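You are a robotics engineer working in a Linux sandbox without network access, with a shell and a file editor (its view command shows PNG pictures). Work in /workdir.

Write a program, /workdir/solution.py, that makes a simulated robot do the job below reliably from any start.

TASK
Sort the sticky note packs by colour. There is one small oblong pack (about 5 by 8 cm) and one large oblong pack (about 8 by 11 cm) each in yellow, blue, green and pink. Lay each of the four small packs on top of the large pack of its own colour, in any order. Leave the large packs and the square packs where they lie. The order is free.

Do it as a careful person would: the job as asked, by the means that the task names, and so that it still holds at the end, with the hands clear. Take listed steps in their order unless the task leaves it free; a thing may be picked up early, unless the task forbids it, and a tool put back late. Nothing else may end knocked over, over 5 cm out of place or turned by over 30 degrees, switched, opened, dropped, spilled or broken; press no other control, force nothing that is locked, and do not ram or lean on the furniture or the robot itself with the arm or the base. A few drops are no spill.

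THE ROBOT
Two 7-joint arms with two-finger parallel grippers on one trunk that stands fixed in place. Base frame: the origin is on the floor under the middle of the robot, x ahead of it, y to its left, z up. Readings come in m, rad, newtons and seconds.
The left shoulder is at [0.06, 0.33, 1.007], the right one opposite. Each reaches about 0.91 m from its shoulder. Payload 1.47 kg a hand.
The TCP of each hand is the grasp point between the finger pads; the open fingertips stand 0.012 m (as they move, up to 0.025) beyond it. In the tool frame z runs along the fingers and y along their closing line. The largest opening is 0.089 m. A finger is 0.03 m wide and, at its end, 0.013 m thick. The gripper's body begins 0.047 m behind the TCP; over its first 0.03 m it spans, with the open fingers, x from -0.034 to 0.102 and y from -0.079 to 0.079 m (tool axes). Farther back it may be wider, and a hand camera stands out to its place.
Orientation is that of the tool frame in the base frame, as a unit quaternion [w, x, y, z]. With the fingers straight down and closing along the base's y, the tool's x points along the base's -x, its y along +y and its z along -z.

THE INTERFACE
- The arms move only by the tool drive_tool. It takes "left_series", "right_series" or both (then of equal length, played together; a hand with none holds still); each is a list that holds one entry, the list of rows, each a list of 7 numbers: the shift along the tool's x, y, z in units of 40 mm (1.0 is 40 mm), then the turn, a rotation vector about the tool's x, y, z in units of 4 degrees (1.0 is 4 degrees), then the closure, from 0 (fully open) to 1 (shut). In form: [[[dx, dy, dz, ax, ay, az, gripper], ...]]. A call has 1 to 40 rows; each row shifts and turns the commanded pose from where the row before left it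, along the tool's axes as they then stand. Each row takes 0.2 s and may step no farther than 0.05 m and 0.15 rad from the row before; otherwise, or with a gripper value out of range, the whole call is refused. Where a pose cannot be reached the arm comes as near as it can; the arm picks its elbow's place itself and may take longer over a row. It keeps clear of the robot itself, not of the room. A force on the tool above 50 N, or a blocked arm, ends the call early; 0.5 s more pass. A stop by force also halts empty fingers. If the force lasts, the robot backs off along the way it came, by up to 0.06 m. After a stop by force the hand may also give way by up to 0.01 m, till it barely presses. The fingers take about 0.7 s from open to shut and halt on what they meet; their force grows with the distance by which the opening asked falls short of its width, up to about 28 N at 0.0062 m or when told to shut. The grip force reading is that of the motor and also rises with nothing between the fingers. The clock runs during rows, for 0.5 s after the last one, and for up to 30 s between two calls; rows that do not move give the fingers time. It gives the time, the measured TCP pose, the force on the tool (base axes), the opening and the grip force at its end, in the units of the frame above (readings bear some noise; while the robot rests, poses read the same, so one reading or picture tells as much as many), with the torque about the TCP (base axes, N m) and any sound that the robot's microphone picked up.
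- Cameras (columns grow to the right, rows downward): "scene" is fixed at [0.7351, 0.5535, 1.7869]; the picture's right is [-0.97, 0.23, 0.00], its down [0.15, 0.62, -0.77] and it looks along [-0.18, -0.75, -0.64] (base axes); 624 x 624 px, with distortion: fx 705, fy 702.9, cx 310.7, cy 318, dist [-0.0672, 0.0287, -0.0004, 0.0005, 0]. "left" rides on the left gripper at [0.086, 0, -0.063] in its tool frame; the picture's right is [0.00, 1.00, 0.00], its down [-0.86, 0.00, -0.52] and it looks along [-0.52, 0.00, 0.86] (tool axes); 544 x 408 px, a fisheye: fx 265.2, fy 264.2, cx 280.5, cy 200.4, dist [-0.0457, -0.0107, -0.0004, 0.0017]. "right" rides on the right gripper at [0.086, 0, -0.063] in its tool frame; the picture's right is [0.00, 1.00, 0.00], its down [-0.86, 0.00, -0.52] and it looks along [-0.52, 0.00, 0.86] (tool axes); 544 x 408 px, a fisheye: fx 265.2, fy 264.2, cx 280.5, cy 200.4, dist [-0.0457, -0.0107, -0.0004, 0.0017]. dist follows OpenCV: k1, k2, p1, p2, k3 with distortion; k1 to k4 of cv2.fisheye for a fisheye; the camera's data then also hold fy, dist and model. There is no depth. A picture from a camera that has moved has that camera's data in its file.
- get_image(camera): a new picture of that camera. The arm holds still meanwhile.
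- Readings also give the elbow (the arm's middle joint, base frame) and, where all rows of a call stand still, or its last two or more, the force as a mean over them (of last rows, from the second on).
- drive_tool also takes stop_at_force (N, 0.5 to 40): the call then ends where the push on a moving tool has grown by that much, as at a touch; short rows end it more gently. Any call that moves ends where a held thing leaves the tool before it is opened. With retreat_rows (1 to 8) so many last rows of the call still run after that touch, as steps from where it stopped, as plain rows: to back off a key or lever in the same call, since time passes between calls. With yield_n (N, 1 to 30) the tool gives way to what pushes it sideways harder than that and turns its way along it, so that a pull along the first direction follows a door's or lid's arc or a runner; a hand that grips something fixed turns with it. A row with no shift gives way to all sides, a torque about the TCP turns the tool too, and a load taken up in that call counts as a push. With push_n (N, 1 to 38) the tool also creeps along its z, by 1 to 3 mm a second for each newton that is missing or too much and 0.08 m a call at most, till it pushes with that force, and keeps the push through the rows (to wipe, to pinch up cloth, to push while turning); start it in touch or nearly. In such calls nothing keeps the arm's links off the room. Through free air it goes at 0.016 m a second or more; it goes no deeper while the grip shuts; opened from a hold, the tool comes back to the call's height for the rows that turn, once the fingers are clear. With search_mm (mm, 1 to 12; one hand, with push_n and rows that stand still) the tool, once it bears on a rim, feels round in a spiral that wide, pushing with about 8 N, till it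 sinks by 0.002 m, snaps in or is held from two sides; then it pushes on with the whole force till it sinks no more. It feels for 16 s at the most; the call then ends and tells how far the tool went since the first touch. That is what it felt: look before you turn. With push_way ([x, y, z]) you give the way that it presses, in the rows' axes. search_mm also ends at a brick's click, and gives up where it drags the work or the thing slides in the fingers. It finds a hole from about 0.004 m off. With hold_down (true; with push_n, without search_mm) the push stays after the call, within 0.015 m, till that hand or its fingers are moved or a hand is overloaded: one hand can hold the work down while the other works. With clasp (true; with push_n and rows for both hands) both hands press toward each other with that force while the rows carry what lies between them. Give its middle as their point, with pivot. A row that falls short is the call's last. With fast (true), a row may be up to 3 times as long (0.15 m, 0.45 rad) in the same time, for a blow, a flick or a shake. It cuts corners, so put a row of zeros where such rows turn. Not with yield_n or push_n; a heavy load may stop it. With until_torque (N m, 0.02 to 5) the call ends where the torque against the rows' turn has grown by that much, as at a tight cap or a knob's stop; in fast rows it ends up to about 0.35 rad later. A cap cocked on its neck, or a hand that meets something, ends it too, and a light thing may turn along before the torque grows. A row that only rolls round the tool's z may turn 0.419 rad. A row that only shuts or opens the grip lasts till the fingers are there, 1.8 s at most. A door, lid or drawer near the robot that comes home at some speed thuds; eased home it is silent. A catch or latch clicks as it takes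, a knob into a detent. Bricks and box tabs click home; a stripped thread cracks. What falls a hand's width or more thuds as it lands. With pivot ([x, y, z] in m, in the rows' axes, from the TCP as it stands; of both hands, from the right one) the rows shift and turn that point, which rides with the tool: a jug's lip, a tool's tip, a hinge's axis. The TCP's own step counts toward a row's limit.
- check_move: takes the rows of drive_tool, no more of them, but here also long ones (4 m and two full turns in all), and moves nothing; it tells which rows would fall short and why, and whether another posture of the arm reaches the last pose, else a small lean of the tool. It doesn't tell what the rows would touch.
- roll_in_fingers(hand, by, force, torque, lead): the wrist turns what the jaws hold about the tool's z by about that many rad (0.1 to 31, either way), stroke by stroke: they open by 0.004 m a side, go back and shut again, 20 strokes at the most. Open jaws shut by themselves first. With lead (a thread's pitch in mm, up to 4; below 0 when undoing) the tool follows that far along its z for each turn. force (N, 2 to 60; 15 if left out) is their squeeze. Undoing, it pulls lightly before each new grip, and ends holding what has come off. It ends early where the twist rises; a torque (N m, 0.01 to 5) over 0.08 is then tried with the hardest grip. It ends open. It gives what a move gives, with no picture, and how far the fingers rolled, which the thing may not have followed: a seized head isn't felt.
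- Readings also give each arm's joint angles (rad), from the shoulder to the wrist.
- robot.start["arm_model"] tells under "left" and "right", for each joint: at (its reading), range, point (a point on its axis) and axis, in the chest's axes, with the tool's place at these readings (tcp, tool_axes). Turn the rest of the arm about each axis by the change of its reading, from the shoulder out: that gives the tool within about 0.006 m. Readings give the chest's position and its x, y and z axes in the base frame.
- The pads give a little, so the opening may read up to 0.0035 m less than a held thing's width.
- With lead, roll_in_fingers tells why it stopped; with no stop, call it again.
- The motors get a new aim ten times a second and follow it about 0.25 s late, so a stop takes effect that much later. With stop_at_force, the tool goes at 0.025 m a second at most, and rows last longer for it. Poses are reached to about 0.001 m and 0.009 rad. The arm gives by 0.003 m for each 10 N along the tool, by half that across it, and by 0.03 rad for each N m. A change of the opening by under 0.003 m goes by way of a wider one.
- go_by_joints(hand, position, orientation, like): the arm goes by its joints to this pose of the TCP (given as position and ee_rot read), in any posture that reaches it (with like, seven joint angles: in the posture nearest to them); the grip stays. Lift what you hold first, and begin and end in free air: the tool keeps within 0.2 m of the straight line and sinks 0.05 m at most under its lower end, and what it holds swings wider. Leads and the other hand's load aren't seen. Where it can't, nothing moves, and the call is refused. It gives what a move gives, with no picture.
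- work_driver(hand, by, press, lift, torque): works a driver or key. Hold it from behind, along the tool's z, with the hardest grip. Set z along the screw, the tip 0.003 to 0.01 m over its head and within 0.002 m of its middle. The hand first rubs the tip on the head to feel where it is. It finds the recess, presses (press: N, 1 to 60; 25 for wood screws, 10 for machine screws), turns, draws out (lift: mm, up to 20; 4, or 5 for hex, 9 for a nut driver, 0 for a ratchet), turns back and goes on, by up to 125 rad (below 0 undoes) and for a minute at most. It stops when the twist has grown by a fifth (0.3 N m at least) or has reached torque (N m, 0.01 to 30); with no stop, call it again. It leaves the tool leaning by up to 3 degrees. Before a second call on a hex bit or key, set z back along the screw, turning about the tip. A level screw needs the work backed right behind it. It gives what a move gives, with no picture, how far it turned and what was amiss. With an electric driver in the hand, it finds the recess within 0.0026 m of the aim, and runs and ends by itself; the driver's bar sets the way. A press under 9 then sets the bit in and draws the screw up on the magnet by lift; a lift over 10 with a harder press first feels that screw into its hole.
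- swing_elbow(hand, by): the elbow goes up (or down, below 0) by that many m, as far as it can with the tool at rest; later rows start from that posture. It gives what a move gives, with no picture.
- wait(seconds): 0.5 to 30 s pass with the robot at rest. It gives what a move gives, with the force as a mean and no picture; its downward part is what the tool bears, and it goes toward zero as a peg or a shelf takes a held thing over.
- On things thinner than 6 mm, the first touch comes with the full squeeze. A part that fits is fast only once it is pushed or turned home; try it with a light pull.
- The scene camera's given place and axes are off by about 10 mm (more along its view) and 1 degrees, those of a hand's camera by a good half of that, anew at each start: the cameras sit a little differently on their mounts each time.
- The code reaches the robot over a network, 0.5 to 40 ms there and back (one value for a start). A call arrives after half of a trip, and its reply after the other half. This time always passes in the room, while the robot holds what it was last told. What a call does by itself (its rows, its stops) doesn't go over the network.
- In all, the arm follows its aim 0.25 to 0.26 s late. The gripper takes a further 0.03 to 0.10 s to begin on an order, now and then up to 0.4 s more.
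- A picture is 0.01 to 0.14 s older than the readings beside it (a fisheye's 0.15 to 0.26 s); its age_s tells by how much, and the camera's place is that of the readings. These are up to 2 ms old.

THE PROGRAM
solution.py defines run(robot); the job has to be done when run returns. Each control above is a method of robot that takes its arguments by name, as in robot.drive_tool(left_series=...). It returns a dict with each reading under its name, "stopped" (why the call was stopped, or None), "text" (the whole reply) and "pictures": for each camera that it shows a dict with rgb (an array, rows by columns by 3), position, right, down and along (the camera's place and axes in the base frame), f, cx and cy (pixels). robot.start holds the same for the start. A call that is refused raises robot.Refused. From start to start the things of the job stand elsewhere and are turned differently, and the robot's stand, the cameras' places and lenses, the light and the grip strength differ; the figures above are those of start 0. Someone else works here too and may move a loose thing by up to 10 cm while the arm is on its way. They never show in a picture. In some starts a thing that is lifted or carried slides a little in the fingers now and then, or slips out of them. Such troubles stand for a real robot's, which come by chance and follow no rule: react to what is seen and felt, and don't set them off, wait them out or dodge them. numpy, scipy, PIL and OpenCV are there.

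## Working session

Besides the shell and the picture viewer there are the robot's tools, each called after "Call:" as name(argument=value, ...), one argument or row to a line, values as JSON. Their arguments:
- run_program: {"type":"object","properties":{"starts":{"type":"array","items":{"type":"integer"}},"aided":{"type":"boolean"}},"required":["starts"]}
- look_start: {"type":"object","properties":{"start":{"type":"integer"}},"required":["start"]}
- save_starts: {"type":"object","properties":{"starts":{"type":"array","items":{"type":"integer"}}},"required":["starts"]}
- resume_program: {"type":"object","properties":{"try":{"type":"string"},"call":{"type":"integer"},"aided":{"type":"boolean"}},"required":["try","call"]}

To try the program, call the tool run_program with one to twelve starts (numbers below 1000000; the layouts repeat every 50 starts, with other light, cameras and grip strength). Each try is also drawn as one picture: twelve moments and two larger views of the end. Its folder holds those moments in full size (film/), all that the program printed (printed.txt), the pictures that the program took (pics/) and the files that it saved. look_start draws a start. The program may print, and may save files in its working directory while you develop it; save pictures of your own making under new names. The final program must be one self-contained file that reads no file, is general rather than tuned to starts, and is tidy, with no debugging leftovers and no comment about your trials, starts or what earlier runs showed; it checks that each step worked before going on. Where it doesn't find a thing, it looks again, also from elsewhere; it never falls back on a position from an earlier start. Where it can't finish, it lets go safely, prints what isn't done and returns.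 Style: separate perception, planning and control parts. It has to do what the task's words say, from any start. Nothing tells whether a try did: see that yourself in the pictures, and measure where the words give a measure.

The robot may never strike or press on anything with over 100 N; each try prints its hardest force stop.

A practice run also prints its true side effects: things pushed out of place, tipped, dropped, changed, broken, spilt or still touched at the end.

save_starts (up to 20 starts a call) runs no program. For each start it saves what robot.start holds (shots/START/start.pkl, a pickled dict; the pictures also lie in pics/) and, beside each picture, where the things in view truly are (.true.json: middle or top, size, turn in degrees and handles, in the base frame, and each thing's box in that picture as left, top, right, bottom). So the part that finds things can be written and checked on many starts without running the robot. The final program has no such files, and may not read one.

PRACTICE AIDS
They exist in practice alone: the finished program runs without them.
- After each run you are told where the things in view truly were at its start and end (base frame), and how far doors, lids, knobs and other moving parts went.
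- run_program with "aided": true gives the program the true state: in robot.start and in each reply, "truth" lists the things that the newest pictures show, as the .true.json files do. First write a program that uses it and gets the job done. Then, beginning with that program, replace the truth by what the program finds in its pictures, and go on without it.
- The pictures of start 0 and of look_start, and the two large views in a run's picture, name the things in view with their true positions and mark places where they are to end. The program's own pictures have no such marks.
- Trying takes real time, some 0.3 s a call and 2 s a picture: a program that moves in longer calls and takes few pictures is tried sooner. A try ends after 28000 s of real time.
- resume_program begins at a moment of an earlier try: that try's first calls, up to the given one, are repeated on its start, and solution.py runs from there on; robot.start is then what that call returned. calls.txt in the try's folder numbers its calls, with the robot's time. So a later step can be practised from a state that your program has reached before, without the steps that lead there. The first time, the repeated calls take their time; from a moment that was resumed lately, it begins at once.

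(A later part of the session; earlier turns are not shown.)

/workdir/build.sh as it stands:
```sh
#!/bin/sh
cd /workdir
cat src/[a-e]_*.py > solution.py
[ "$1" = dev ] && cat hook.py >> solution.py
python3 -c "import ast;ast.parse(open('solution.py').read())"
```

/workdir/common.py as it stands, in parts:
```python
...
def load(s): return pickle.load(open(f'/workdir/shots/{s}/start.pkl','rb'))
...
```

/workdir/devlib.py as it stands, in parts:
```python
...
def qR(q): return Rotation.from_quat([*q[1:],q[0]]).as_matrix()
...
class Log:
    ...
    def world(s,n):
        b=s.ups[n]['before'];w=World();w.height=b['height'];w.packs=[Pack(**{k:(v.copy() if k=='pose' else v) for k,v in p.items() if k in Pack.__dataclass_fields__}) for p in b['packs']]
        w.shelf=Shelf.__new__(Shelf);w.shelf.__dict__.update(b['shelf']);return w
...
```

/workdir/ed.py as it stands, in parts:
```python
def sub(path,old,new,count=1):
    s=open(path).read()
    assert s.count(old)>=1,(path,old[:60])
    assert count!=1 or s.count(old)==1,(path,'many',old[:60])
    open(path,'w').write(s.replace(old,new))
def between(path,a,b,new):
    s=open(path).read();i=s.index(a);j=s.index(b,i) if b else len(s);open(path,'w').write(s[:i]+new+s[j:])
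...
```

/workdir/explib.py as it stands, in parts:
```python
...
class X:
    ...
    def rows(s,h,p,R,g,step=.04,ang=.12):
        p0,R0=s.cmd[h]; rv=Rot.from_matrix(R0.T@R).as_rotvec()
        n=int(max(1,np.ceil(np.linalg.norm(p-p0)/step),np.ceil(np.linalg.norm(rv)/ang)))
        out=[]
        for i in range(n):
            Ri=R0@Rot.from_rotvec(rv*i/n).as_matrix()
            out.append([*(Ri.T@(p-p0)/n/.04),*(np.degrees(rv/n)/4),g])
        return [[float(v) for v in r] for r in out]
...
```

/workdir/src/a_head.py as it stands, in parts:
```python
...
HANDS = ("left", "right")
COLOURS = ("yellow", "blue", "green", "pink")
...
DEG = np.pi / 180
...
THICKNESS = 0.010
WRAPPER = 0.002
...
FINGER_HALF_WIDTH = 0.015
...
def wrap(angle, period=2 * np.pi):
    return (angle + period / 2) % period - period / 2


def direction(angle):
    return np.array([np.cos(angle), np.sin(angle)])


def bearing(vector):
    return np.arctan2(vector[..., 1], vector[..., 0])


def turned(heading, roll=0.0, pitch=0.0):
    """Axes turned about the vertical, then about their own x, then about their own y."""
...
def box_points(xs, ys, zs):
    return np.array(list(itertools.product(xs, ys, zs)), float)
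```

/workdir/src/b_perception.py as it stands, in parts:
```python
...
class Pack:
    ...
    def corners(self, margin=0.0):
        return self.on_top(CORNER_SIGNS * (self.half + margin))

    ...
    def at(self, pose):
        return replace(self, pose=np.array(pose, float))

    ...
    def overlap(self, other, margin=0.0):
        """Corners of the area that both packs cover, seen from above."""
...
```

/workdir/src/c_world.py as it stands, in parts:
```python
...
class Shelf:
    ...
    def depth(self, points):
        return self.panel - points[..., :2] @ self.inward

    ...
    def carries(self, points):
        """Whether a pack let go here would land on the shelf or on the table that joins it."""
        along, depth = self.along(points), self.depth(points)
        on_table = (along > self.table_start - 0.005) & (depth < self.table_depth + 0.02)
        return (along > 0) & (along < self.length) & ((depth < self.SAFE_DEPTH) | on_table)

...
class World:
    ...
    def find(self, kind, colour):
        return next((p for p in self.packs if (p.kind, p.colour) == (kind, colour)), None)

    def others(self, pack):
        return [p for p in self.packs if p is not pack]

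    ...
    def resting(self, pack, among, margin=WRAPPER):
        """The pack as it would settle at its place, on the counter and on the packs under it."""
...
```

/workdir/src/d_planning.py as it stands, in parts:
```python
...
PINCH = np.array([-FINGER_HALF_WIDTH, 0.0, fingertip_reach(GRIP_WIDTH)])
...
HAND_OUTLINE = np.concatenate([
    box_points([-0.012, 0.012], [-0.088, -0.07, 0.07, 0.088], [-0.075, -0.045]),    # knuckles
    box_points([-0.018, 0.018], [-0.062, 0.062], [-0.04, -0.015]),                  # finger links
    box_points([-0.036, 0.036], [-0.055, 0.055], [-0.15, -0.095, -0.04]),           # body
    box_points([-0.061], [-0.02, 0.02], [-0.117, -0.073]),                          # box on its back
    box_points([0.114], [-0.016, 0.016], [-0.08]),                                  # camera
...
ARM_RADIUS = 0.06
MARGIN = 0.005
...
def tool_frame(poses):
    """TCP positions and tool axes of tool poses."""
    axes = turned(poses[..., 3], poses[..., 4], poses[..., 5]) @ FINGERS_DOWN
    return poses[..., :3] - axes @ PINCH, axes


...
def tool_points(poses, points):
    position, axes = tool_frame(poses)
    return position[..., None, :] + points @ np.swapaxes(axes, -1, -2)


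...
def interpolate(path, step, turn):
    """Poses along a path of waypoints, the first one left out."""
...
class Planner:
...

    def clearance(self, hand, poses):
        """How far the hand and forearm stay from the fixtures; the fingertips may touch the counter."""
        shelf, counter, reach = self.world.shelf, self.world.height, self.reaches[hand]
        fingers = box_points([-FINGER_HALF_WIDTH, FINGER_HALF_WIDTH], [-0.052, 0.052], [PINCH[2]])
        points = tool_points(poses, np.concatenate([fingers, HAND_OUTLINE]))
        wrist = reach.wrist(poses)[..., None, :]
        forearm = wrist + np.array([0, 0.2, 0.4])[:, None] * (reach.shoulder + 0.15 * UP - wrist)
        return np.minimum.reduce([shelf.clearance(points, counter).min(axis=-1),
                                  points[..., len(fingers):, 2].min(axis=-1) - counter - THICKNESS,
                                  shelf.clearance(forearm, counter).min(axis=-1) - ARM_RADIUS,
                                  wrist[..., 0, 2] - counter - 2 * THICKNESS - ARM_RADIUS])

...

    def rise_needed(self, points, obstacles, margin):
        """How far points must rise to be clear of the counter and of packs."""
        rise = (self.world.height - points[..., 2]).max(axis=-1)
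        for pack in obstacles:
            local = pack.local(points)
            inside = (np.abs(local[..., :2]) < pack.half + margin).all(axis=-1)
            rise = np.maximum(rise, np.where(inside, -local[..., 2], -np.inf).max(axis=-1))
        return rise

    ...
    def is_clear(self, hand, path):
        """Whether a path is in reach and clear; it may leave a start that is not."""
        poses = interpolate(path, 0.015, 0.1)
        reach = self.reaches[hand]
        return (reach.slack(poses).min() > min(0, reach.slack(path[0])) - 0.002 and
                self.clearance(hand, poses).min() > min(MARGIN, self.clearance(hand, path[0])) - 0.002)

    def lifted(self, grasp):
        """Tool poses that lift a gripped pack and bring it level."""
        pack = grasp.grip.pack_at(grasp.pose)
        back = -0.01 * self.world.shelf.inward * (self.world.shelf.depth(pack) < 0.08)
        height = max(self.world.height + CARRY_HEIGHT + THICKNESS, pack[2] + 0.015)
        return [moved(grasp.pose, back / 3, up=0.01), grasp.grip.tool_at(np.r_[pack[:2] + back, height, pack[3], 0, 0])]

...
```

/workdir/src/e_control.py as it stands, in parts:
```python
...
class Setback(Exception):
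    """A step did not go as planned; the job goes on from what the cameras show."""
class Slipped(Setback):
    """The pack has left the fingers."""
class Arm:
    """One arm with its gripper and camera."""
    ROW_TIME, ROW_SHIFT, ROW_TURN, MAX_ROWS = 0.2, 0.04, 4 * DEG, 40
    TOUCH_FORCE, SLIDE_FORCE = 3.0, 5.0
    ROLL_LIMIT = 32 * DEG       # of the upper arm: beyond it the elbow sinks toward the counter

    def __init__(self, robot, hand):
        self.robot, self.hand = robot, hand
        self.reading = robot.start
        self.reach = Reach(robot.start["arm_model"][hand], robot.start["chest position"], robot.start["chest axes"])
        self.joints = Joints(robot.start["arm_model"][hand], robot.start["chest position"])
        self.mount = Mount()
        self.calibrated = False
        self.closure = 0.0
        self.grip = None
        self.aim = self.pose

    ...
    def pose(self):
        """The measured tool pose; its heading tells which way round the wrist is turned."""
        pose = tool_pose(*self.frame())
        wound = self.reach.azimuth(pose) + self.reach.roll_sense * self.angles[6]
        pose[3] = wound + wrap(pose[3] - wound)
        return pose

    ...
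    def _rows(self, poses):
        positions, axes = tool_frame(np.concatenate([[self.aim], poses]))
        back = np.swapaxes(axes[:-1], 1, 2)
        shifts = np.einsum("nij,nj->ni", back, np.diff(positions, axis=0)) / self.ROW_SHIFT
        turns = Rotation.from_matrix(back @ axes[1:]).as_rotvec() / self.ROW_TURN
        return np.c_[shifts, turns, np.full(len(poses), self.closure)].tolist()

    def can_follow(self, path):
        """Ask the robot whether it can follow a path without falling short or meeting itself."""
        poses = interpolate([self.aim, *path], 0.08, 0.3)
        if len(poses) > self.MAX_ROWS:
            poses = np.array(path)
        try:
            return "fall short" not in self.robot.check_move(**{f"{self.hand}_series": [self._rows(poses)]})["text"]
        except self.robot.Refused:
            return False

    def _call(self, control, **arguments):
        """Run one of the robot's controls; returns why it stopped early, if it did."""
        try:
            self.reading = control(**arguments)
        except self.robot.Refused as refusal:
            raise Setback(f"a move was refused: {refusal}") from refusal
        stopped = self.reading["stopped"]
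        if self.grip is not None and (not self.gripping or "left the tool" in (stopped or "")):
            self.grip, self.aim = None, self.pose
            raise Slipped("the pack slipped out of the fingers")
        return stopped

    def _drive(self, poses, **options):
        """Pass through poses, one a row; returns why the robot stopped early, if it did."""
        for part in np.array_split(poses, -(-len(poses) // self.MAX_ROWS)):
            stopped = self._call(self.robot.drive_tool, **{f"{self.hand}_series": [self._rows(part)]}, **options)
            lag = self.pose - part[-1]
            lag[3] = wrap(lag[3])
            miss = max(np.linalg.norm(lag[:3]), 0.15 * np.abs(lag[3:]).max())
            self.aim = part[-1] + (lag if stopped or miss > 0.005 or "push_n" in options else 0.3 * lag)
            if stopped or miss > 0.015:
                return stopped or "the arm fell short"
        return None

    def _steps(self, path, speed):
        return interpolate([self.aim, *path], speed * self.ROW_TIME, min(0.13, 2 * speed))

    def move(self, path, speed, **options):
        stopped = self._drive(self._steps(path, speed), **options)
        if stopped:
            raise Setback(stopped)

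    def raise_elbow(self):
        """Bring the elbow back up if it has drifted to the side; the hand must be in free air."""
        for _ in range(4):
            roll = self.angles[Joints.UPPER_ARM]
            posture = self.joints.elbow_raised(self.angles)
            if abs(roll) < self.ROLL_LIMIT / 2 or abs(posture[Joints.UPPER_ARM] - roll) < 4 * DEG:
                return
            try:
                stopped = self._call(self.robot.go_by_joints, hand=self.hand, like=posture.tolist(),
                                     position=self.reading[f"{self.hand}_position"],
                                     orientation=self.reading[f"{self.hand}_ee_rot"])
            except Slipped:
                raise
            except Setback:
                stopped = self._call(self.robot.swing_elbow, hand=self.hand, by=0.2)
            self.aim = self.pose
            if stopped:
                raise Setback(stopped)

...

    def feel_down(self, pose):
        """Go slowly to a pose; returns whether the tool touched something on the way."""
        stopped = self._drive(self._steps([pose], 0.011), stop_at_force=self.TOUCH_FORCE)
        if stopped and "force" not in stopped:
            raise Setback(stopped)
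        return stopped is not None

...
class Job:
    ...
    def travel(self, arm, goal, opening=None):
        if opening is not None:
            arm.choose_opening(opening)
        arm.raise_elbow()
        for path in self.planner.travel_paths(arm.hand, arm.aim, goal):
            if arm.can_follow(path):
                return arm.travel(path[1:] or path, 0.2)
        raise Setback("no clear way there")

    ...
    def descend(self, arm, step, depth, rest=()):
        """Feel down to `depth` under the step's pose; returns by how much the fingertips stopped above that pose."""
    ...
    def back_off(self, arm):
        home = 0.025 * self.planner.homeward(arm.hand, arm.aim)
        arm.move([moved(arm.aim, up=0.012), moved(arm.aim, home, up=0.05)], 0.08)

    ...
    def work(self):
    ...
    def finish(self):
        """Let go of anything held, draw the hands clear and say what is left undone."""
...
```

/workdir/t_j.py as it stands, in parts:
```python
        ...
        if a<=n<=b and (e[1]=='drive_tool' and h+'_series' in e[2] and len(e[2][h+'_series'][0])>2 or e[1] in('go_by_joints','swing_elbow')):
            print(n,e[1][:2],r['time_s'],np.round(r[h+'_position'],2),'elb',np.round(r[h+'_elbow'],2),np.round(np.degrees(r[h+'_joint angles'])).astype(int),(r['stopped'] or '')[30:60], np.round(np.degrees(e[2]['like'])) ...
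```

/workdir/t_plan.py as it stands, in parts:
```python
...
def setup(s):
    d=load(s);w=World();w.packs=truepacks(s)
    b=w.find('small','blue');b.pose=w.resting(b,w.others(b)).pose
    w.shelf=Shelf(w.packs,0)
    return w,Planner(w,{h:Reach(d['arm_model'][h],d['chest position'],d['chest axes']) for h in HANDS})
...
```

```bash
cd /workdir && cat t_plan.py common.py ed.py | head -120; grep -n "reach\.\|reaches\[" src/*.py | grep -v "shoulder\|azimuth\|outward"
```

```text
from devlib import *
def truepacks(s):
    P=[]
    for t in labelled(s):
        h=np.radians(t['yaw']); 
        if t['kind']=='square' or 1: P.append(Pack(t['colour'],t['kind'],np.array([*t['centre'][:2],0.93,h,0,0])))
    R,o=shelf(s)
    for (x,y),c in SQ.items():
        p=R@[x,y,0]+o
        if not any(np.hypot(*(q.xy-p[:2]))<.03 for q in P if q.kind=='square'):
            yaw={.149:-94,.267:-81,.019:-93,.709:-73,.832:-111,.55:-105,.959:-57,.9:-80}[y]
            P.append(Pack(c,'square',np.array([p[0],p[1],.93,np.radians(yaw)+np.arctan2(R[1,0],R[0,0]),0,0])))
    return P
def setup(s):
    d=load(s);w=World();w.packs=truepacks(s)
    b=w.find('small','blue');b.pose=w.resting(b,w.others(b)).pose
    w.shelf=Shelf(w.packs,0)
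    return w,Planner(w,{h:Reach(d['arm_model'][h],d['chest position'],d['chest axes']) for h in HANDS})
if __name__=='__main__':
  for s in map(int,sys.argv[1:]):
    w,pl=setup(s);out=f'{s}:';t0=time.time();hand=None
    for c in ['pink','green','blue','yellow']:
        sm,la=w.find('small',c),w.find('large',c);out+=' |'+c[0]
        for k in range(4):
            st=next(pl.steps(sm,la,hand),None)
            if st is None: out+=' NONE';break
            hand=st.hand
            if isinstance(st,Slide):
                d=st.end-st.pose;out+=f' slide{hand[0]}({np.hypot(*d[:2])*100:.0f}cm,{d[3]/DEG:.0f})';sm.pose=w.resting(sm.at(sm.pose+d),w.others(sm)).pose
            elif st.spot is not None: out+=f' relay{hand[0]}{st.spot[:2].round(2)}';sm.pose=st.spot
            else:
                g=st.grasp;cost,goal=pl.placement(hand,g.grip,la)
                out+=f' {hand[0]} L{g.grip.lean/DEG:.0f} w{wrap(g.pose[3]-sm.heading,np.pi)/DEG:.0f} o{g.grip.pinch[0]*1000:.0f} t{wrap(goal[3]-la.heading,np.pi)/DEG:.0f} c{g.cost:.1f}+{cost:.1f}';sm.pose=goal;break
    print(out,f'{time.time()-t0:.0f}s',flush=True)
import json,pickle,numpy as np
def load(s): return pickle.load(open(f'/workdir/shots/{s}/start.pkl','rb'))
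SZ={(0.109,0.079):'Lp',(0.108,0.079):'Lg',(0.111,0.079):'Lb',(0.104,0.079):'Ly',(0.079,0.059):'sp',(0.079,0.055):'sb'}
def truth(s):
    th={}
    for c in ['scene','left','right']:
        for t in json.load(open(f'/workdir/shots/{s}/pics/000_{c}.true.json'))['things']:
            th[(t['name'],tuple(t['centre']))]=t
    return list(th.values())
import cv2
from scipy.optimize import least_squares
from scipy.spatial.transform import Rotation as Rot
def camR(p): 
    R=np.array([p['right'],p['down'],p['along']]).T; u,_,v=np.linalg.svd(R); return u@v
def proj(p,X,R=None,t=None):
    R=camR(p) if R is None else R; t=np.array(p['position']) if t is None else t
    c=(np.atleast_2d(X)-t)@R; d=p['dist']
    if p['model']=='fisheye':
        r=np.hypot(c[:,0],c[:,1]); th=np.arctan2(r,c[:,2]); td=th*(1+d[0]*th**2+d[1]*th**4+d[2]*th**6+d[3]*th**8)
        x=c[:,0]/r*td;y=c[:,1]/r*td
    else:
        a=c[:,0]/c[:,2];b=c[:,1]/c[:,2];r2=a*a+b*b;k=1+d[0]*r2+d[1]*r2**2+d[4]*r2**3
        x=a*k+2*d[2]*a*b+d[3]*(r2+2*a*a);y=b*k+d[2]*(r2+2*b*b)+2*d[3]*a*b
    return np.c_[x*p['f']+p['cx'],y*p['fy']+p['cy']]
def corners(t):
    a=np.radians(t['yaw']);R=Rot.from_euler('z',a).as_matrix()
    s=np.array([[i,j,k] for i in(-1,1) for j in(-1,1) for k in(-1,1)])*np.array(t['size'])/2
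    return s@R.T+t['centre']
def calib(s,cam='scene'):
    p=load(s)['pictures'][cam];T=[t for t in json.load(open(f'/workdir/shots/{s}/pics/000_{cam}.true.json'))['things'] if 'sticky' in t['name'] and t['tilt']==0 and min(t['box'])>0 and max(t['box'])<623]
    R0=camR(p);t0=np.array(p['position'])
    def res(x):
        R=Rot.from_rotvec(x[:3]).as_matrix()@R0;o=[]
        for t in T:
            u=proj(p,corners(t),R,t0+x[3:]);o+=list(np.r_[u.min(0),u.max(0)]-t['box'])
        return np.r_[o,x[:3]/.02*.3,x[3:]/.015*.3]
    r=least_squares(res,np.zeros(6),loss='soft_l1')
    return p,Rot.from_rotvec(r.x[:3]).as_matrix()@R0,t0+r.x[3:],r
def shelf(s):
    T=truth(s);b=[t for t in T if t['size'][:2]==[0.079,0.055]][0]
    ang=round((b['yaw']+18)/45)*45
    R=Rot.from_euler('z',ang,degrees=True).as_matrix()
    o=np.r_[b['centre'][:2],0]-R@np.array([0.749,0.516,0])
    return R,o
SQ={(.565,.149):'green',(.633,.267):'blue',(.635,.019):'pink',(.438,.709):'green',(.419,.832):'pink',(.691,.55):'yellow',(.428,.959):'blue',(.55,.9):'yellow'}
def labelled(s,T=None):
    R,o=shelf(s);out=[]
    for t in (truth(s) if T is None else T):
        if 'sticky' not in t['name']: continue
        t=dict(t);k=t['name'].split()[0];p=R.T@(np.array(t['centre'])-o);t['kind']=k;t['shelf']=p
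        n=SZ.get(tuple(t['size'][:2]))
        if k=='square': t['colour']=SQ[min(SQ,key=lambda q:np.hypot(q[0]-p[0],q[1]-p[1]))]
        elif n: t['colour']={'p':'pink','g':'green','b':'blue','y':'yellow'}[n[1]]
        else: t['colour']='green' if p[0]>.62 else 'yellow'
        out.append(t)
    return out
def sub(path,old,new,count=1):
    s=open(path).read()
    assert s.count(old)>=1,(path,old[:60])
    assert count!=1 or s.count(old)==1,(path,'many',old[:60])
    open(path,'w').write(s.replace(old,new))
def between(path,a,b,new):
    s=open(path).read();i=s.index(a);j=s.index(b,i) if b else len(s);open(path,'w').write(s[:i]+new+s[j:])
A,B,C,D,E=['/workdir/src/'+n+'.py' for n in 'a_head b_perception c_world d_planning e_control'.split()]
src/d_planning.py:224:        shelf, counter, reach = self.world.shelf, self.world.height, self.reaches[hand]
src/d_planning.py:227:        wrist = reach.wrist(poses)[..., None, :]
src/d_planning.py:236:        reach = self.reaches[hand]
src/d_planning.py:237:        slack, clearance = reach.slack(poses), self.clearance(hand, poses) - MARGIN
src/d_planning.py:270:                       for hand in hands if self.reaches[hand].slack(poses).max() > 0}
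src/d_planning.py:408:        reach = self.reaches[hand]
src/d_planning.py:409:        return (reach.slack(poses).min() > min(0, reach.slack(path[0])) - 0.002 and
src/d_planning.py:476:        reach, level = self.reaches[hand], self.world.height + TRAVEL_HEIGHT
src/d_planning.py:502:        reach, shelf = self.reaches[hand], self.world.shelf
```

```bash
cd /workdir && export OMP_NUM_THREADS=1 OPENBLAS_NUM_THREADS=1 && rm -rf src_v2 && cp -r src src_v2 && ./build.sh && (python3 t_plan.py $(seq 0 14) > /tmp/p_old_a.txt & python3 t_plan.py $(seq 15 29) > /tmp/p_old_b.txt; wait); cat /tmp/p_old_a.txt /tmp/p_old_b.txt | cut -c1-200; head -20 devlib.py
```

```text
0: |p r L40 w-0 o0 t80 c0.4+1.2 |g r L45 w11 o0 t-90 c1.1+0.0 |b r L55 w0 o-8 t-90 c0.9+0.1 |y r L45 w0 o0 t-90 c0.5+0.0 1s
1: |p l L40 w0 o0 t80 c0.2+1.2 |g l L45 w0 o0 t-90 c0.5+0.0 |b l L55 w0 o-8 t-90 c0.8+0.1 |y l L40 w0 o-8 t-90 c0.5+0.0 1s
2: |p r L40 w-0 o-8 t80 c0.7+1.1 |g r L45 w11 o0 t-90 c0.8+0.3 |b r L55 w0 o0 t-90 c0.8+0.1 |y r L50 w0 o0 t-90 c0.8+0.0 1s
3: |p l L40 w0 o0 t80 c0.3+1.2 |g l L45 w11 o0 t-90 c1.1+0.0 |b l L55 w0 o-8 t-90 c0.8+0.1 |y l L40 w0 o-8 t-90 c0.9+0.0 1s
4: |p l L40 w0 o0 t80 c0.4+1.2 |g l L45 w0 o8 t-20 c1.0+0.0 |b l L55 w-0 o-8 t-90 c0.8+0.1 |y l L45 w-0 o0 t-90 c0.8+0.0 1s
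5: |p l L40 w0 o0 t80 c0.7+1.2 |g l L45 w11 o0 t-90 c1.1+0.0 |b l L55 w-0 o-8 t-90 c0.8+0.1 |y l L40 w11 o-8 t-90 c1.1+0.0 1s
6: |p l L40 w0 o0 t80 c0.2+1.2 |g l L45 w0 o0 t-90 c0.5+0.0 |b l L55 w0 o-8 t-90 c0.8+0.1 |y l L45 w0 o0 t-90 c0.5+0.0 0s
7: |p l L40 w-0 o0 t80 c0.4+1.2 |g l L45 w11 o0 t-90 c1.1+0.0 |b l L55 w0 o-8 t-90 c0.8+0.1 |y l L40 w22 o-8 t-90 c1.3+0.0 0s
8: |p l L40 w0 o0 t80 c0.3+1.3 |g l L45 w11 o0 t-90 c1.1+0.2 |b l L55 w0 o-8 t-90 c0.8+0.1 |y l L40 w0 o0 t20 c0.4+0.0 0s
9: |p l L40 w-0 o0 t80 c1.1+1.2 |g l L45 w11 o0 t-90 c1.1+0.0 |b l L55 w-0 o-8 t-90 c0.8+0.1 |y l L45 w0 o0 t-90 c0.8+0.0 1s
10: |p r L40 w0 o-8 t80 c0.7+1.1 |g r L50 w22 o0 t-90 c1.7+0.0 |b r L55 w-0 o-8 t-90 c0.8+0.1 |y r L35 w0 o0 t-90 c0.2+0.1 1s
11: |p l L40 w0 o0 t80 c0.4+1.2 |g l L45 w0 o8 t-10 c1.0+0.0 |b l L55 w-0 o-8 t-90 c0.8+0.1 |y l L45 w11 o0 t-90 c0.9+0.0 1s
12: |p l L40 w0 o0 t80 c0.4+1.2 |g l L45 w11 o0 t-90 c1.1+0.0 |b l L55 w-0 o-8 t-90 c0.8+0.1 |y l L45 w0 o0 t-90 c0.8+0.0 1s
13: |p l L40 w0 o0 t80 c0.3+1.2 |g l L45 w11 o0 t-90 c1.1+0.0 |b l L55 w-0 o-8 t-90 c0.8+0.1 |y l L45 w0 o0 t-90 c0.6+0.0 1s
14: |p relayl[0.71 0.15] r L45 w-0 o-8 t80 c0.8+1.1 |g l L55 w22 o0 t-20 c1.9+0.8 |b l L55 w0 o-8 t-90 c0.8+0.3 |y l L45 w0 o0 t-90 c0.6+0.1 3s
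15: |p l L40 w0 o0 t80 c0.2+1.2 |g l L45 w22 o0 t-90 c1.3+0.0 |b l L55 w0 o-8 t-90 c0.8+0.1 |y l L45 w0 o0 t-90 c0.4+0.0 1s
16: |p l L40 w0 o0 t80 c0.3+1.3 |g l L45 w11 o0 t-90 c1.1+0.2 |b l L55 w0 o-8 t-90 c0.8+0.1 |y l L40 w0 o0 t-10 c0.3+0.0 1s
17: |p r L40 w11 o0 t80 c0.7+1.3 |g slider(3cm,60) r L50 w-0 o0 t-90 c0.8+0.0 |b r L55 w22 o0 t-90 c1.3+0.2 |y r L35 w0 o0 t20 c0.2+0.0 4s
18: |p l L40 w0 o0 t80 c0.2+1.2 |g l L45 w-0 o0 t-90 c0.5+0.0 |b l L55 w0 o-8 t-90 c0.8+0.1 |y l L45 w0 o0 t-90 c0.5+0.0 1s
19: |p l L40 w0 o0 t80 c0.3+1.3 |g l L45 w11 o0 t-90 c1.1+0.2 |b l L55 w0 o-8 t-90 c0.8+0.1 |y l L35 w0 o0 t0 c0.2+0.2 1s
20: |p l L35 w0 o-8 t80 c1.3+1.1 |g l L45 w11 o0 t-90 c1.1+0.0 |b l L55 w0 o-8 t-90 c0.8+0.1 |y l L40 w-0 o-8 t-90 c1.0+0.0 1s
21: |p l L40 w0 o0 t80 c0.8+1.2 |g l L45 w0 o0 t-90 c0.7+0.0 |b l L55 w0 o-8 t-90 c0.8+0.1 |y l L45 w0 o0 t-90 c0.6+0.0 1s
22: |p l L40 w11 o0 t80 c0.9+1.2 |g l L45 w0 o8 t0 c1.0+0.0 |b l L55 w0 o-8 t-90 c0.8+0.1 |y l L40 w-22 o-8 t-90 c1.5+0.1 1s
23: |p l L40 w0 o0 t80 c0.7+1.2 |g l L45 w11 o0 t-90 c1.1+0.0 |b l L55 w0 o-8 t-90 c0.8+0.1 |y l L40 w0 o-8 t-90 c1.1+0.0 1s
24: |p l L40 w0 o0 t80 c0.5+1.2 |g l L45 w11 o0 t-90 c1.1+0.0 |b l L55 w0 o-8 t-90 c0.8+0.1 |y l L45 w-0 o0 t-90 c0.7+0.0 1s
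25: |p r L35 w0 o-22 t50 c1.2+0.9 |g r L35 w-22 o0 t-30 c1.5+0.4 |b r L50 w0 o-16 t80 c1.2+0.4 |y r L45 w0 o0 t-90 c0.7+0.1 1s
26: |p r L40 w0 o0 t80 c0.2+1.2 |g slider(3cm,-30) r L45 w-11 o0 t-90 c0.8+0.0 |b r L55 w0 o-8 t-90 c0.9+0.1 |y r L45 w0 o0 t-90 c0.7+0.0 1s
27: |p l L40 w0 o0 t80 c0.7+1.2 |g l L50 w-22 o0 t-90 c1.9+0.0 |b l L55 w0 o-8 t-90 c0.8+0.1 |y l L40 w-22 o-8 t-90 c1.5+0.0 1s
28: |p l L40 w0 o0 t80 c0.4+1.2 |g l L45 w22 o0 t-90 c1.3+0.0 |b l L55 w-0 o-8 t-90 c0.8+0.1 |y l L45 w-0 o0 t-90 c0.5+0.0 1s
29: |p r L40 w0 o0 t80 c0.4+1.2 |g r L45 w11 o0 t-90 c1.1+0.0 |b r L55 w-0 o-8 t-90 c0.8+0.1 |y r L45 w0 o0 t-90 c0.4+0.0 1s
from common import *
import time,sys,os,glob
exec(''.join(open(f).read() for f in sorted(glob.glob('/workdir/src/[a-e]_*.py'))))
def qR(q): return Rotation.from_quat([*q[1:],q[0]]).as_matrix()
BGR={'yellow':(0,255,255),'green':(0,255,0),'blue':(255,80,0),'pink':(255,0,255)}
def overlay(v,packs,k=1,labels=False):
    im=np.uint8(v.rgb[:,:,::-1]*255)
    if labels: im=np.uint8([BGR[c] for c in COLOURS]+[(40,40,40),(255,255,255),(0,0,120)])[v.labels]//2+im//2
    im=cv2.resize(im,None,fx=k,fy=k,interpolation=cv2.INTER_CUBIC)
    for p in packs:
        c=p.corners();pts=np.concatenate([np.linspace(c[i],c[(i+1)%4],8) for i in range(4)])
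        u=(v.project(pts)+.5)*k-.5
        cv2.polylines(im,[np.int32(u*16)],True,(0,0,255),1,cv2.LINE_AA,4)
        cv2.putText(im,p.kind[:2],tuple(np.int32(u.mean(0))-[7,-3]),0,.4,(0,0,0))
    return im
def startview(d,cam): return View(d['pictures'][cam],Mount(),*( ((np.array(d[cam+'_position']),qR(d[cam+'_ee_rot'])),d[cam+'_opening']) if cam!='scene' else ()))
class Log:
    def __init__(s,run):
        s.L=pickle.load(open(f'/workdir/runs/{run}/log.pkl','rb'));s.views={e[1]:e[2] for e in s.L if e[0]=='view'};s.ups={e[1]:e[2] for e in s.L if e[0]=='update'}
    def view(s,n):
```

```bash
cd /workdir && export OMP_NUM_THREADS=1 OPENBLAS_NUM_THREADS=1 && python3 - <<'E'
from ed import *
between(D,'class Reach:','class Planner:','''@dataclass
class Posture:
    angles: np.ndarray
    elbow: np.ndarray
    wrist: np.ndarray
    slack: np.ndarray       # how far the arm is from being fully stretched or from a joint's limit


def unit(vectors):
    return vectors / np.linalg.norm(vectors, axis=-1, keepdims=True)


def dot(a, b):
    return np.sum(a * b, axis=-1)


class Reach:
    """One arm's natural postures: the elbow uppermost and the hand bent down from the forearm."""
    MIN_WRIST_BEND = -4 * DEG       # bent up any more, the wrist would have to flip over
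    MAX_FOREARM_ROLL = 100 * DEG
    MAX_HAND_ROLL = 165 * DEG
    MAX_ELBOW_BEND = 175 * DEG

    def __init__(self, model, chest_position):
        points, axes = np.array(model["point"]), np.array(model["axis"])
        upper_arm, forearm, hand = points[3] - points[0], points[4] - points[3], model["tcp"] - points[4]
        self.shoulder = np.array(chest_position) + points[0]
        self.upper_arm, self.forearm = np.linalg.norm(upper_arm), np.linalg.norm(forearm)
        self.upper_arm_skew = np.arccos(abs(unit(upper_arm) @ unit(axes[2])))
        self.forearm_skew = np.arccos(abs(unit(forearm) @ unit(axes[4])))
        self.tool_length = hand @ model["tool_axes"][2]
        self.wrist_offset = np.linalg.norm(np.cross(hand, model["tool_axes"][2]))
        self.sense = np.sign(axes[0, 2])        # the two arms are mirror images

    def azimuth(self, points):
        return bearing(points[..., :2] - self.shoulder[:2])

    def outward(self, poses):
        """The same poses, with headings counted from straight away from the shoulder."""
        poses = np.array(poses, float)
        azimuth = self.azimuth(poses)
        poses[..., 3] = azimuth + wrap(poses[..., 3] - azimuth)
        return poses

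    def _triangle(self, wrist):
        """Azimuth of the arm, and how far the upper arm and the forearm lean from the vertical."""
        a, b, span = self.upper_arm, self.forearm, np.linalg.norm(wrist, axis=-1)
        lean = np.arccos(wrist[..., 2] / span)
        at_shoulder, at_wrist = np.arccos(np.clip([(span ** 2 + a * a - b * b) / (2 * a * span),
                                                   (span ** 2 + b * b - a * a) / (2 * b * span)], -1, 1))
        return bearing(wrist), lean - at_shoulder, lean + at_wrist + self.forearm_skew

    def posture(self, poses):
        position, axes = tool_frame(poses)
        along = axes[..., 2]
        flange = position - self.tool_length * along - self.shoulder
        offset = unit(flange - along * dot(flange, along)[..., None])       # from the wrist to the tool's axis
        for _ in range(5):
            wrist, pivot = flange - self.wrist_offset * offset, np.cross(offset, along)
            azimuth, upper, lower = self._triangle(wrist)
            forearm = turned(azimuth, 0, lower)[..., 2]
            swing = dot(forearm, pivot) / (np.maximum(dot(forearm, offset), -0.1) + 0.3)
            offset = unit(offset + pivot * swing[..., None])
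        hinge, shoulder_pitch = turned(azimuth)[..., 1], upper - self.upper_arm_skew
        forearm_roll = np.arctan2(dot(np.cross(hinge, pivot), forearm), dot(hinge, pivot))
        wrist_bend = np.arctan2(dot(forearm, offset), dot(forearm, along))
        hand_roll = np.arctan2(-dot(axes[..., 0], pivot), dot(axes[..., 0], offset))
        angles = np.stack([self.sense * azimuth, shoulder_pitch, 0 * azimuth, lower - shoulder_pitch,
                           self.sense * forearm_roll, wrist_bend, self.sense * hand_roll], axis=-1)
        play = np.minimum.reduce([wrist_bend - self.MIN_WRIST_BEND, self.MAX_FOREARM_ROLL - np.abs(forearm_roll),
                                  self.MAX_HAND_ROLL - np.abs(hand_roll), self.MAX_ELBOW_BEND - angles[..., 3]])
        slack = np.minimum(self.upper_arm + self.forearm - 0.004 - np.linalg.norm(wrist, axis=-1), 0.07 * play)
        elbow = self.upper_arm * turned(azimuth, 0, upper)[..., 2]
        return Posture(angles, self.shoulder + elbow, self.shoulder + wrist, slack)


class Joints:
    """How the arm's joints move when the robot is left to pick the posture."""

    def __init__(self, model, chest_position):
        self.at, self.points, self.axes = (np.array(model[key]) for key in ("at", "point", "axis"))
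        self.tcp, self.tool_axes = np.array(model["tcp"]), np.array(model["tool_axes"]).T
        self.chest = np.array(chest_position)

    def forward(self, angles):
        """The TCP, the tool's axes and the Jacobian."""
        turn, shift, points, axes = np.eye(3), self.chest, [], []
        steps = Rotation.from_rotvec(self.axes * (angles - self.at)[:, None]).as_matrix()
        for point, axis, step in zip(self.points, self.axes, steps):
            points.append(turn @ point + shift)
            axes.append(turn @ axis)
            turn = turn @ step
            shift = points[-1] - turn @ point
        tcp = turn @ self.tcp + shift
        return tcp, turn @ self.tool_axes, np.c_[np.cross(axes, tcp - points), axes].T

    def nearest(self, angles, position, axes):
        """The posture for a tool frame that moves the joints least, as the robot itself picks it."""
        for _ in range(6):
            tcp, tool_axes, jacobian = self.forward(angles)
            error = np.r_[position - tcp, Rotation.from_matrix(axes @ tool_axes.T).as_rotvec()]
            angles = angles + jacobian.T @ np.linalg.solve(jacobian @ jacobian.T + 1e-3 * np.eye(6), error)
        return angles

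    def rows_until_drift(self, angles, poses, postures, limit):
        """How many of the poses can be followed before a joint has drifted too far from the wished-for postures."""
        for count, (position, axes, wished) in enumerate(zip(*tool_frame(poses), postures)):
            angles = self.nearest(angles, position, axes)
            if np.abs(angles - wished).max() > limit:
                return count
        return len(poses)

    def toward(self, angles, wished, stray=0.004):
        """A posture nearer to the wished-for one with the tool where it is; the tool strays only a little on the way."""
        position, axes, _ = self.forward(angles)
        best = angles
        for share in 1 / np.arange(10, 0, -1):
            trial = self.nearest(best + share * (wished - best), position, axes)
            if max(np.linalg.norm(self.forward(q)[0] - position) for q in (trial, (angles + trial) / 2)) > stray:
                break
            best = trial
        return best


''')
E
cat > t_post.py <<'E'
from devlib import *
np.set_printoptions(linewidth=200,suppress=True)
for s,run in ((20,'011_start20'),(2,None)):
  d=load(s)
  for h in HANDS:
    R=Reach(d['arm_model'][h],d['chest position']);J=Joints(d['arm_model'][h],d['chest position'])
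    rng=np.random.default_rng(0);err=[]
    for k in range(3000):
        az=rng.uniform(-1.2,1.2);r=rng.uniform(.35,.85)
        pose=np.r_[R.shoulder[:2]+r*direction(az),rng.uniform(.92,1.2),az+rng.uniform(-2.4,2.4),0,-rng.uniform(0,55)*DEG]
        P=R.posture(pose)
        if P.slack>0:
            p,a,_=J.forward(P.angles);p0,a0=tool_frame(pose)
            err.append([np.linalg.norm(p-p0)*1000,Rotation.from_matrix(a@a0.T).magnitude()/DEG,*P.angles/DEG])
    err=np.array(err);print(h,len(err),np.percentile(err[:,:2],[50,95,99,100],axis=0).round(1).tolist());print(err[np.argsort(-err[:,1])[:3]].round())
print(d['chest axes'])
E
python3 t_post.py; python3 -c "
from common import *
print(max(np.abs(np.array(load(s)['chest axes'])-np.eye(3)).max() for s in range(30)))"
```

```text
left 1894 [[0.1, 0.0], [0.1, 0.0], [0.2, 0.1], [1.7, 0.9]]
[[  2.   1. -59.  17.   0. 115. -48.  -1.  49.]
 [  1.   1.  23.  14.  -0. 114. -60.  -0.  61.]
 [  1.   0.  43.  -2.  -0. 134. -30.  -3.  29.]]
right 1894 [[0.1, 0.0], [0.1, 0.0], [0.2, 0.1], [1.7, 0.9]]
[[  2.   1.  59.  17.   0. 115.  48.  -1. -49.]
 [  1.   1. -23.  14.  -0. 114.  60.  -0. -61.]
 [  1.   0. -43.  -2.  -0. 134.  30.  -3. -29.]]
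left 1894 [[0.1, 0.0], [0.1, 0.0], [0.2, 0.1], [1.8, 0.9]]
[[  2.   1. -59.  17.   0. 115. -49.  -1.  49.]
 [  1.   1.  23.  14.  -0. 114. -60.  -0.  61.]
 [  1.   0.  43.  -2.  -0. 134. -30.  -3.  29.]]
right 1894 [[0.0, 0.0], [0.1, 0.0], [0.2, 0.1], [1.8, 0.9]]
[[  2.   1.  59.  17.   0. 115.  49.  -1. -49.]
 [  1.   1. -23.  14.  -0. 114.  60.  -0. -61.]
 [  1.   0. -43.  -2.  -0. 134.  30.  -3. -29.]]
[[1.0, 0.0002, 0.0], [-0.0002, 1.0, 0.0], [0.0, 0.0, 1.0]]
0.0002
```

```bash
cd /workdir && export OMP_NUM_THREADS=1 OPENBLAS_NUM_THREADS=1 && python3 - <<'E'
from ed import *
between(D,'    def clearance(self, hand, poses):','    def rise_needed','''    def margins(self, hand, poses):
        """The arm's slack, and how far hand and forearm stay from the fixtures; the fingertips may touch the counter."""
        shelf, counter, posture = self.world.shelf, self.world.height, self.reaches[hand].posture(poses)
        fingers = box_points([-FINGER_HALF_WIDTH, FINGER_HALF_WIDTH], [-0.052, 0.052], [PINCH[2]])
        points = tool_points(poses, np.concatenate([fingers, HAND_OUTLINE]))
        forearm = np.linspace(posture.wrist, posture.elbow, 4, axis=-2)
        clearance = np.minimum.reduce([shelf.clearance(points, counter).min(axis=-1),
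                                       points[..., len(fingers):, 2].min(axis=-1) - counter - THICKNESS,
                                       shelf.clearance(forearm, counter).min(axis=-1) - ARM_RADIUS,
                                       posture.wrist[..., 2] - counter - 2 * THICKNESS - ARM_RADIUS])
        return posture.slack, clearance - MARGIN

    def strain(self, hand, poses):
        """A cost that grows near the limits of reach and near the fixtures, and is infinite beyond them."""
        slack, clearance = self.margins(hand, poses)
        twist = wrap(poses[..., 3] - self.reaches[hand].azimuth(poses))
        cost = np.clip(1 - slack / 0.03, 0, None) + np.clip(1 - clearance / 0.015, 0, None) + 0.15 * twist ** 2
        return np.where((slack > 0) & (clearance > 0) & (np.abs(twist) < 140 * DEG), cost, np.inf)

''')
sub(D,'self.reaches[hand].slack(poses).max() > 0}','self.reaches[hand].posture(poses).slack.max() > 0}')
between(D,'        poses = interpolate(path, 0.015, 0.1)\n','    def lifted','''        poses = np.concatenate([path[:1], interpolate(path, 0.015, 0.1)])
        return all(margin.min() > min(0, margin[0]) - 0.002 for margin in self.margins(hand, poses))

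''')
sub(E,'''    ROLL_LIMIT = 32 * DEG       # of the upper arm: beyond it the elbow sinks toward the counter
''','''    DRIFT = 25 * DEG            # of a joint from the natural posture: beyond it the elbow sinks or the wrist flips
''')
sub(E,'''robot.start["chest position"], robot.start["chest axes"])''','''robot.start["chest position"])''')
sub(E,'self.reach.roll_sense * self.angles[6]','-self.reach.sense * self.angles[6]'.replace('-self','self',1))
sub(E,'wound = self.reach.azimuth(pose) + self.reach.sense','wound = self.reach.azimuth(pose) - self.reach.sense')
between(E,'    def raise_elbow(self):','    def feel_down','''    def straighten(self):
        """Bring the arm back to its natural posture, with the tool at rest in free air."""
        for _ in range(8):
            natural = self.reach.posture(self.pose).angles
            posture = self.joints.toward(self.angles, natural)
            if np.abs(self.angles - natural).max() < self.DRIFT / 2 or np.abs(posture - self.angles).max() < 3 * DEG:
                return
            try:
                self._check(self.robot.go_by_joints(hand=self.hand, like=posture.tolist(),
                                                    position=self.reading[f"{self.hand}_position"],
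                                                    orientation=self.reading[f"{self.hand}_ee_rot"]))
            except self.robot.Refused:
                self._check(self.robot.swing_elbow(hand=self.hand, by=0.2))
            self.aim = self.pose
            if self.reading["stopped"]:
                raise Setback(self.reading["stopped"])

    def travel(self, path, speed):
        """Move through free air, with a halt to straighten the arm wherever it would drift."""
        poses = self._steps(path, speed)
        while len(poses):
            count = self.joints.rows_until_drift(self.angles, poses, self.reach.posture(poses).angles, self.DRIFT)
            stopped = self._drive(poses[:max(count, 2)])
            if stopped:
                raise Setback(stopped)
            self.straighten()
            poses = poses[max(count, 2):]

''')
between(E,'    def _call(self, control','    def _drive','''    def _check(self, reply):
        """Take in the robot's reply to a move, and see that a held pack is still there."""
        self.reading = reply
        if self.grip is not None and (not self.gripping or "left the tool" in (reply["stopped"] or "")):
            self.grip, self.aim = None, self.pose
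            raise Slipped("the pack slipped out of the fingers")

''')
sub(E,'''            stopped = self._call(self.robot.drive_tool, **{f"{self.hand}_series": [self._rows(part)]}, **options)
''','''            try:
                self._check(self.robot.drive_tool(**{f"{self.hand}_series": [self._rows(part)]}, **options))
            except self.robot.Refused as refusal:
                raise Setback(f"a move was refused: {refusal}") from refusal
            stopped = self.reading["stopped"]
''')
sub(E,'arm.raise_elbow()','arm.straighten()')
sub('t_plan.py',",d['chest position'],d['chest axes'])",",d['chest position'])")
E
grep -n "roll_sense\|\.slack(\|\.clearance(hand\|wound" src/*.py
cat > mock.py <<'E'
"""Kinematic stand-in for the robot: tests planning and posture control with a true map."""
from t_plan import *
class Refused(Exception): pass
class Mock:
    Refused=Refused
    def __init__(m,s):
        m.start=load(s);m.J={h:Joints(m.start['arm_model'][h],m.start['chest position']) for h in HANDS}
        m.lim={h:np.array(m.start['arm_model'][h]['range']) for h in HANDS}
        m.q={h:np.array(m.start[h+'_joint angles']) for h in HANDS};m.cmd={h:m.J[h].forward(m.q[h])[:2] for h in HANDS}
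        m.op={h:.089 for h in HANDS};m.n=dict(go=0,dr=0,short=0);m.hist=[];m.t=0
    def reply(m,text=''):
        r=dict(stopped=None,text=text)
        for h in HANDS:
            p,a,_=m.J[h].forward(m.q[h]);x,y,z,w=Rotation.from_matrix(a).as_quat()
            r|={h+'_position':p.tolist(),h+'_ee_rot':[w,x,y,z],h+'_joint angles':m.q[h].tolist(),h+'_opening':m.op[h]}
        return r
    def follow(m,h,rows,log):
        q=m.q[h];p,a=m.cmd[h];short=False
        for r in np.array(rows):
            n=int(max(np.linalg.norm(r[:3])*.04/.02,np.linalg.norm(r[3:6])*4/4,1))+1
            for k in range(1,n+1):
                pp=p+a@r[:3]*.04*k/n;aa=a@Rotation.from_rotvec(r[3:6]*4*DEG*k/n).as_matrix()
                q=np.clip(m.J[h].nearest(q,pp,aa),*m.lim[h].T)
                if log: m.hist.append(q)
            p,a=pp,aa;f=m.J[h].forward(q)
            short|=np.linalg.norm(f[0]-p)>.01 or Rotation.from_matrix(f[1]@a.T).magnitude()>.05
        return q,(p,a),short
    def check_move(m,**k):
        h=[h for h in HANDS if h+'_series' in k][0]
        bad=m.follow(h,k[h+'_series'][0],False)[2];m.n['short']+=bad
        return dict(text='fall short' if bad else '')
    def drive_tool(m,**k):
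        h=[h for h in HANDS if h+'_series' in k][0];rows=k[h+'_series'][0]
        m.q[h],m.cmd[h],short=m.follow(h,rows,True);m.n['dr']+=1;m.t+=.5+.2*len(rows)
        o=.089*(1-rows[-1][6]);m.op[h]=.057 if .025<o<.035 else o
        if short: m.cmd[h]=m.J[h].forward(m.q[h])[:2]
        return m.reply()
    def go_by_joints(m,hand,position,orientation,like):
        m.q[hand]=np.clip(m.J[hand].nearest(np.array(like),np.array(position),qR(orientation)),*m.lim[hand].T);m.cmd[hand]=m.J[hand].forward(m.q[hand])[:2];m.n['go']+=1;m.t+=1.2
        return m.reply()
Arm.look=lambda a:None
Job.observe=lambda j,v,held=():list(j.world.packs)
Job.look_in_hand=lambda j,a,c:list(j.world.packs)
def _cal(j,arm): arm.calibrated=True
Job.calibrate=_cal
def _slide(j,arm,step,small):
    j.descend(arm,step,0,[step.end]);arm.move([step.end],.025);small.pose=j.world.resting(small.at(small.pose+(step.end-step.pose)*[1,1,1,.5,1,1]),j.world.others(small)).pose;j.back_off(arm)
Job.slide=_slide
def trial(s,seed):
    rng=np.random.default_rng(seed*100+s);m=Mock(s);j=Job(m);w,_=setup(s);j.world.packs,j.world.shelf=w.packs,w.shelf;w=j.world
    if seed:
        for c in COLOURS:
            p=w.find('small',c)
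            for _ in range(300):
                if rng.random()<.5: xy=p.xy+rng.uniform(0,.1)*direction(rng.uniform(0,7))
                else: xy=w.shelf.point(rng.uniform(.06,w.shelf.along(p.xy)),rng.uniform(.1,.22))
                n=p.at([*xy,.93,rng.uniform(0,7),0,0])
                if w.shelf.carries(xy) and w.shelf.depth(n.corners()).min()>.005 and not any(len(n.overlap(q,WRAPPER)) for q in w.others(p) if q.kind=='small' or q.kind=='large'):
                    p.pose=w.resting(n,[q for q in w.others(p)]).pose;break
    msgs=[];import builtins;t0=time.time()
    globals()['print']=lambda s:msgs.append(s)
    j.survey=lambda:None
    cnt=[0];pk=j.pick
    def pick(*a): cnt[0]+=1;return pk(*a)
    j.pick=pick
    j.work();j.finish();del globals()['print']
    Q=np.array(m.hist)/DEG
    bad=[x for x in msgs if not x.startswith('Done')]
    print(f"{s}/{seed} done{len(j.done)} picks{cnt[0]} t{m.t:.0f} go{m.n['go']} short{m.n['short']} J3<{np.abs(Q[:,2]).max():.0f} J5<{np.abs(Q[:,4]).max():.0f} J6>{Q[:,5].min():.0f} J7<{np.abs(Q[:,6]).max():.0f} cpu{time.time()-t0:.0f}",sorted(set(bad))[:3],flush=True)
    return j,m
if __name__=='__main__':
    for seed in eval(sys.argv[1]):
        for s in map(int,sys.argv[2:]): trial(s,seed)
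E
(python3 mock.py [0] $(seq 0 14) > /tmp/m_a.txt 2>&1 & python3 mock.py [0] $(seq 15 29) > /tmp/m_b.txt 2>&1; wait); cat /tmp/m_a.txt /tmp/m_b.txt | cut -c1-220
```

```text
src/e_control.py:44:        wound = self.reach.azimuth(pose) - self.reach.sense * self.angles[6]
src/e_control.py:45:        pose[3] = wound + wrap(pose[3] - wound)
Still running in the background as job /tmp/bash_jobs.1000/b900468d54ac (pid 2793).
```

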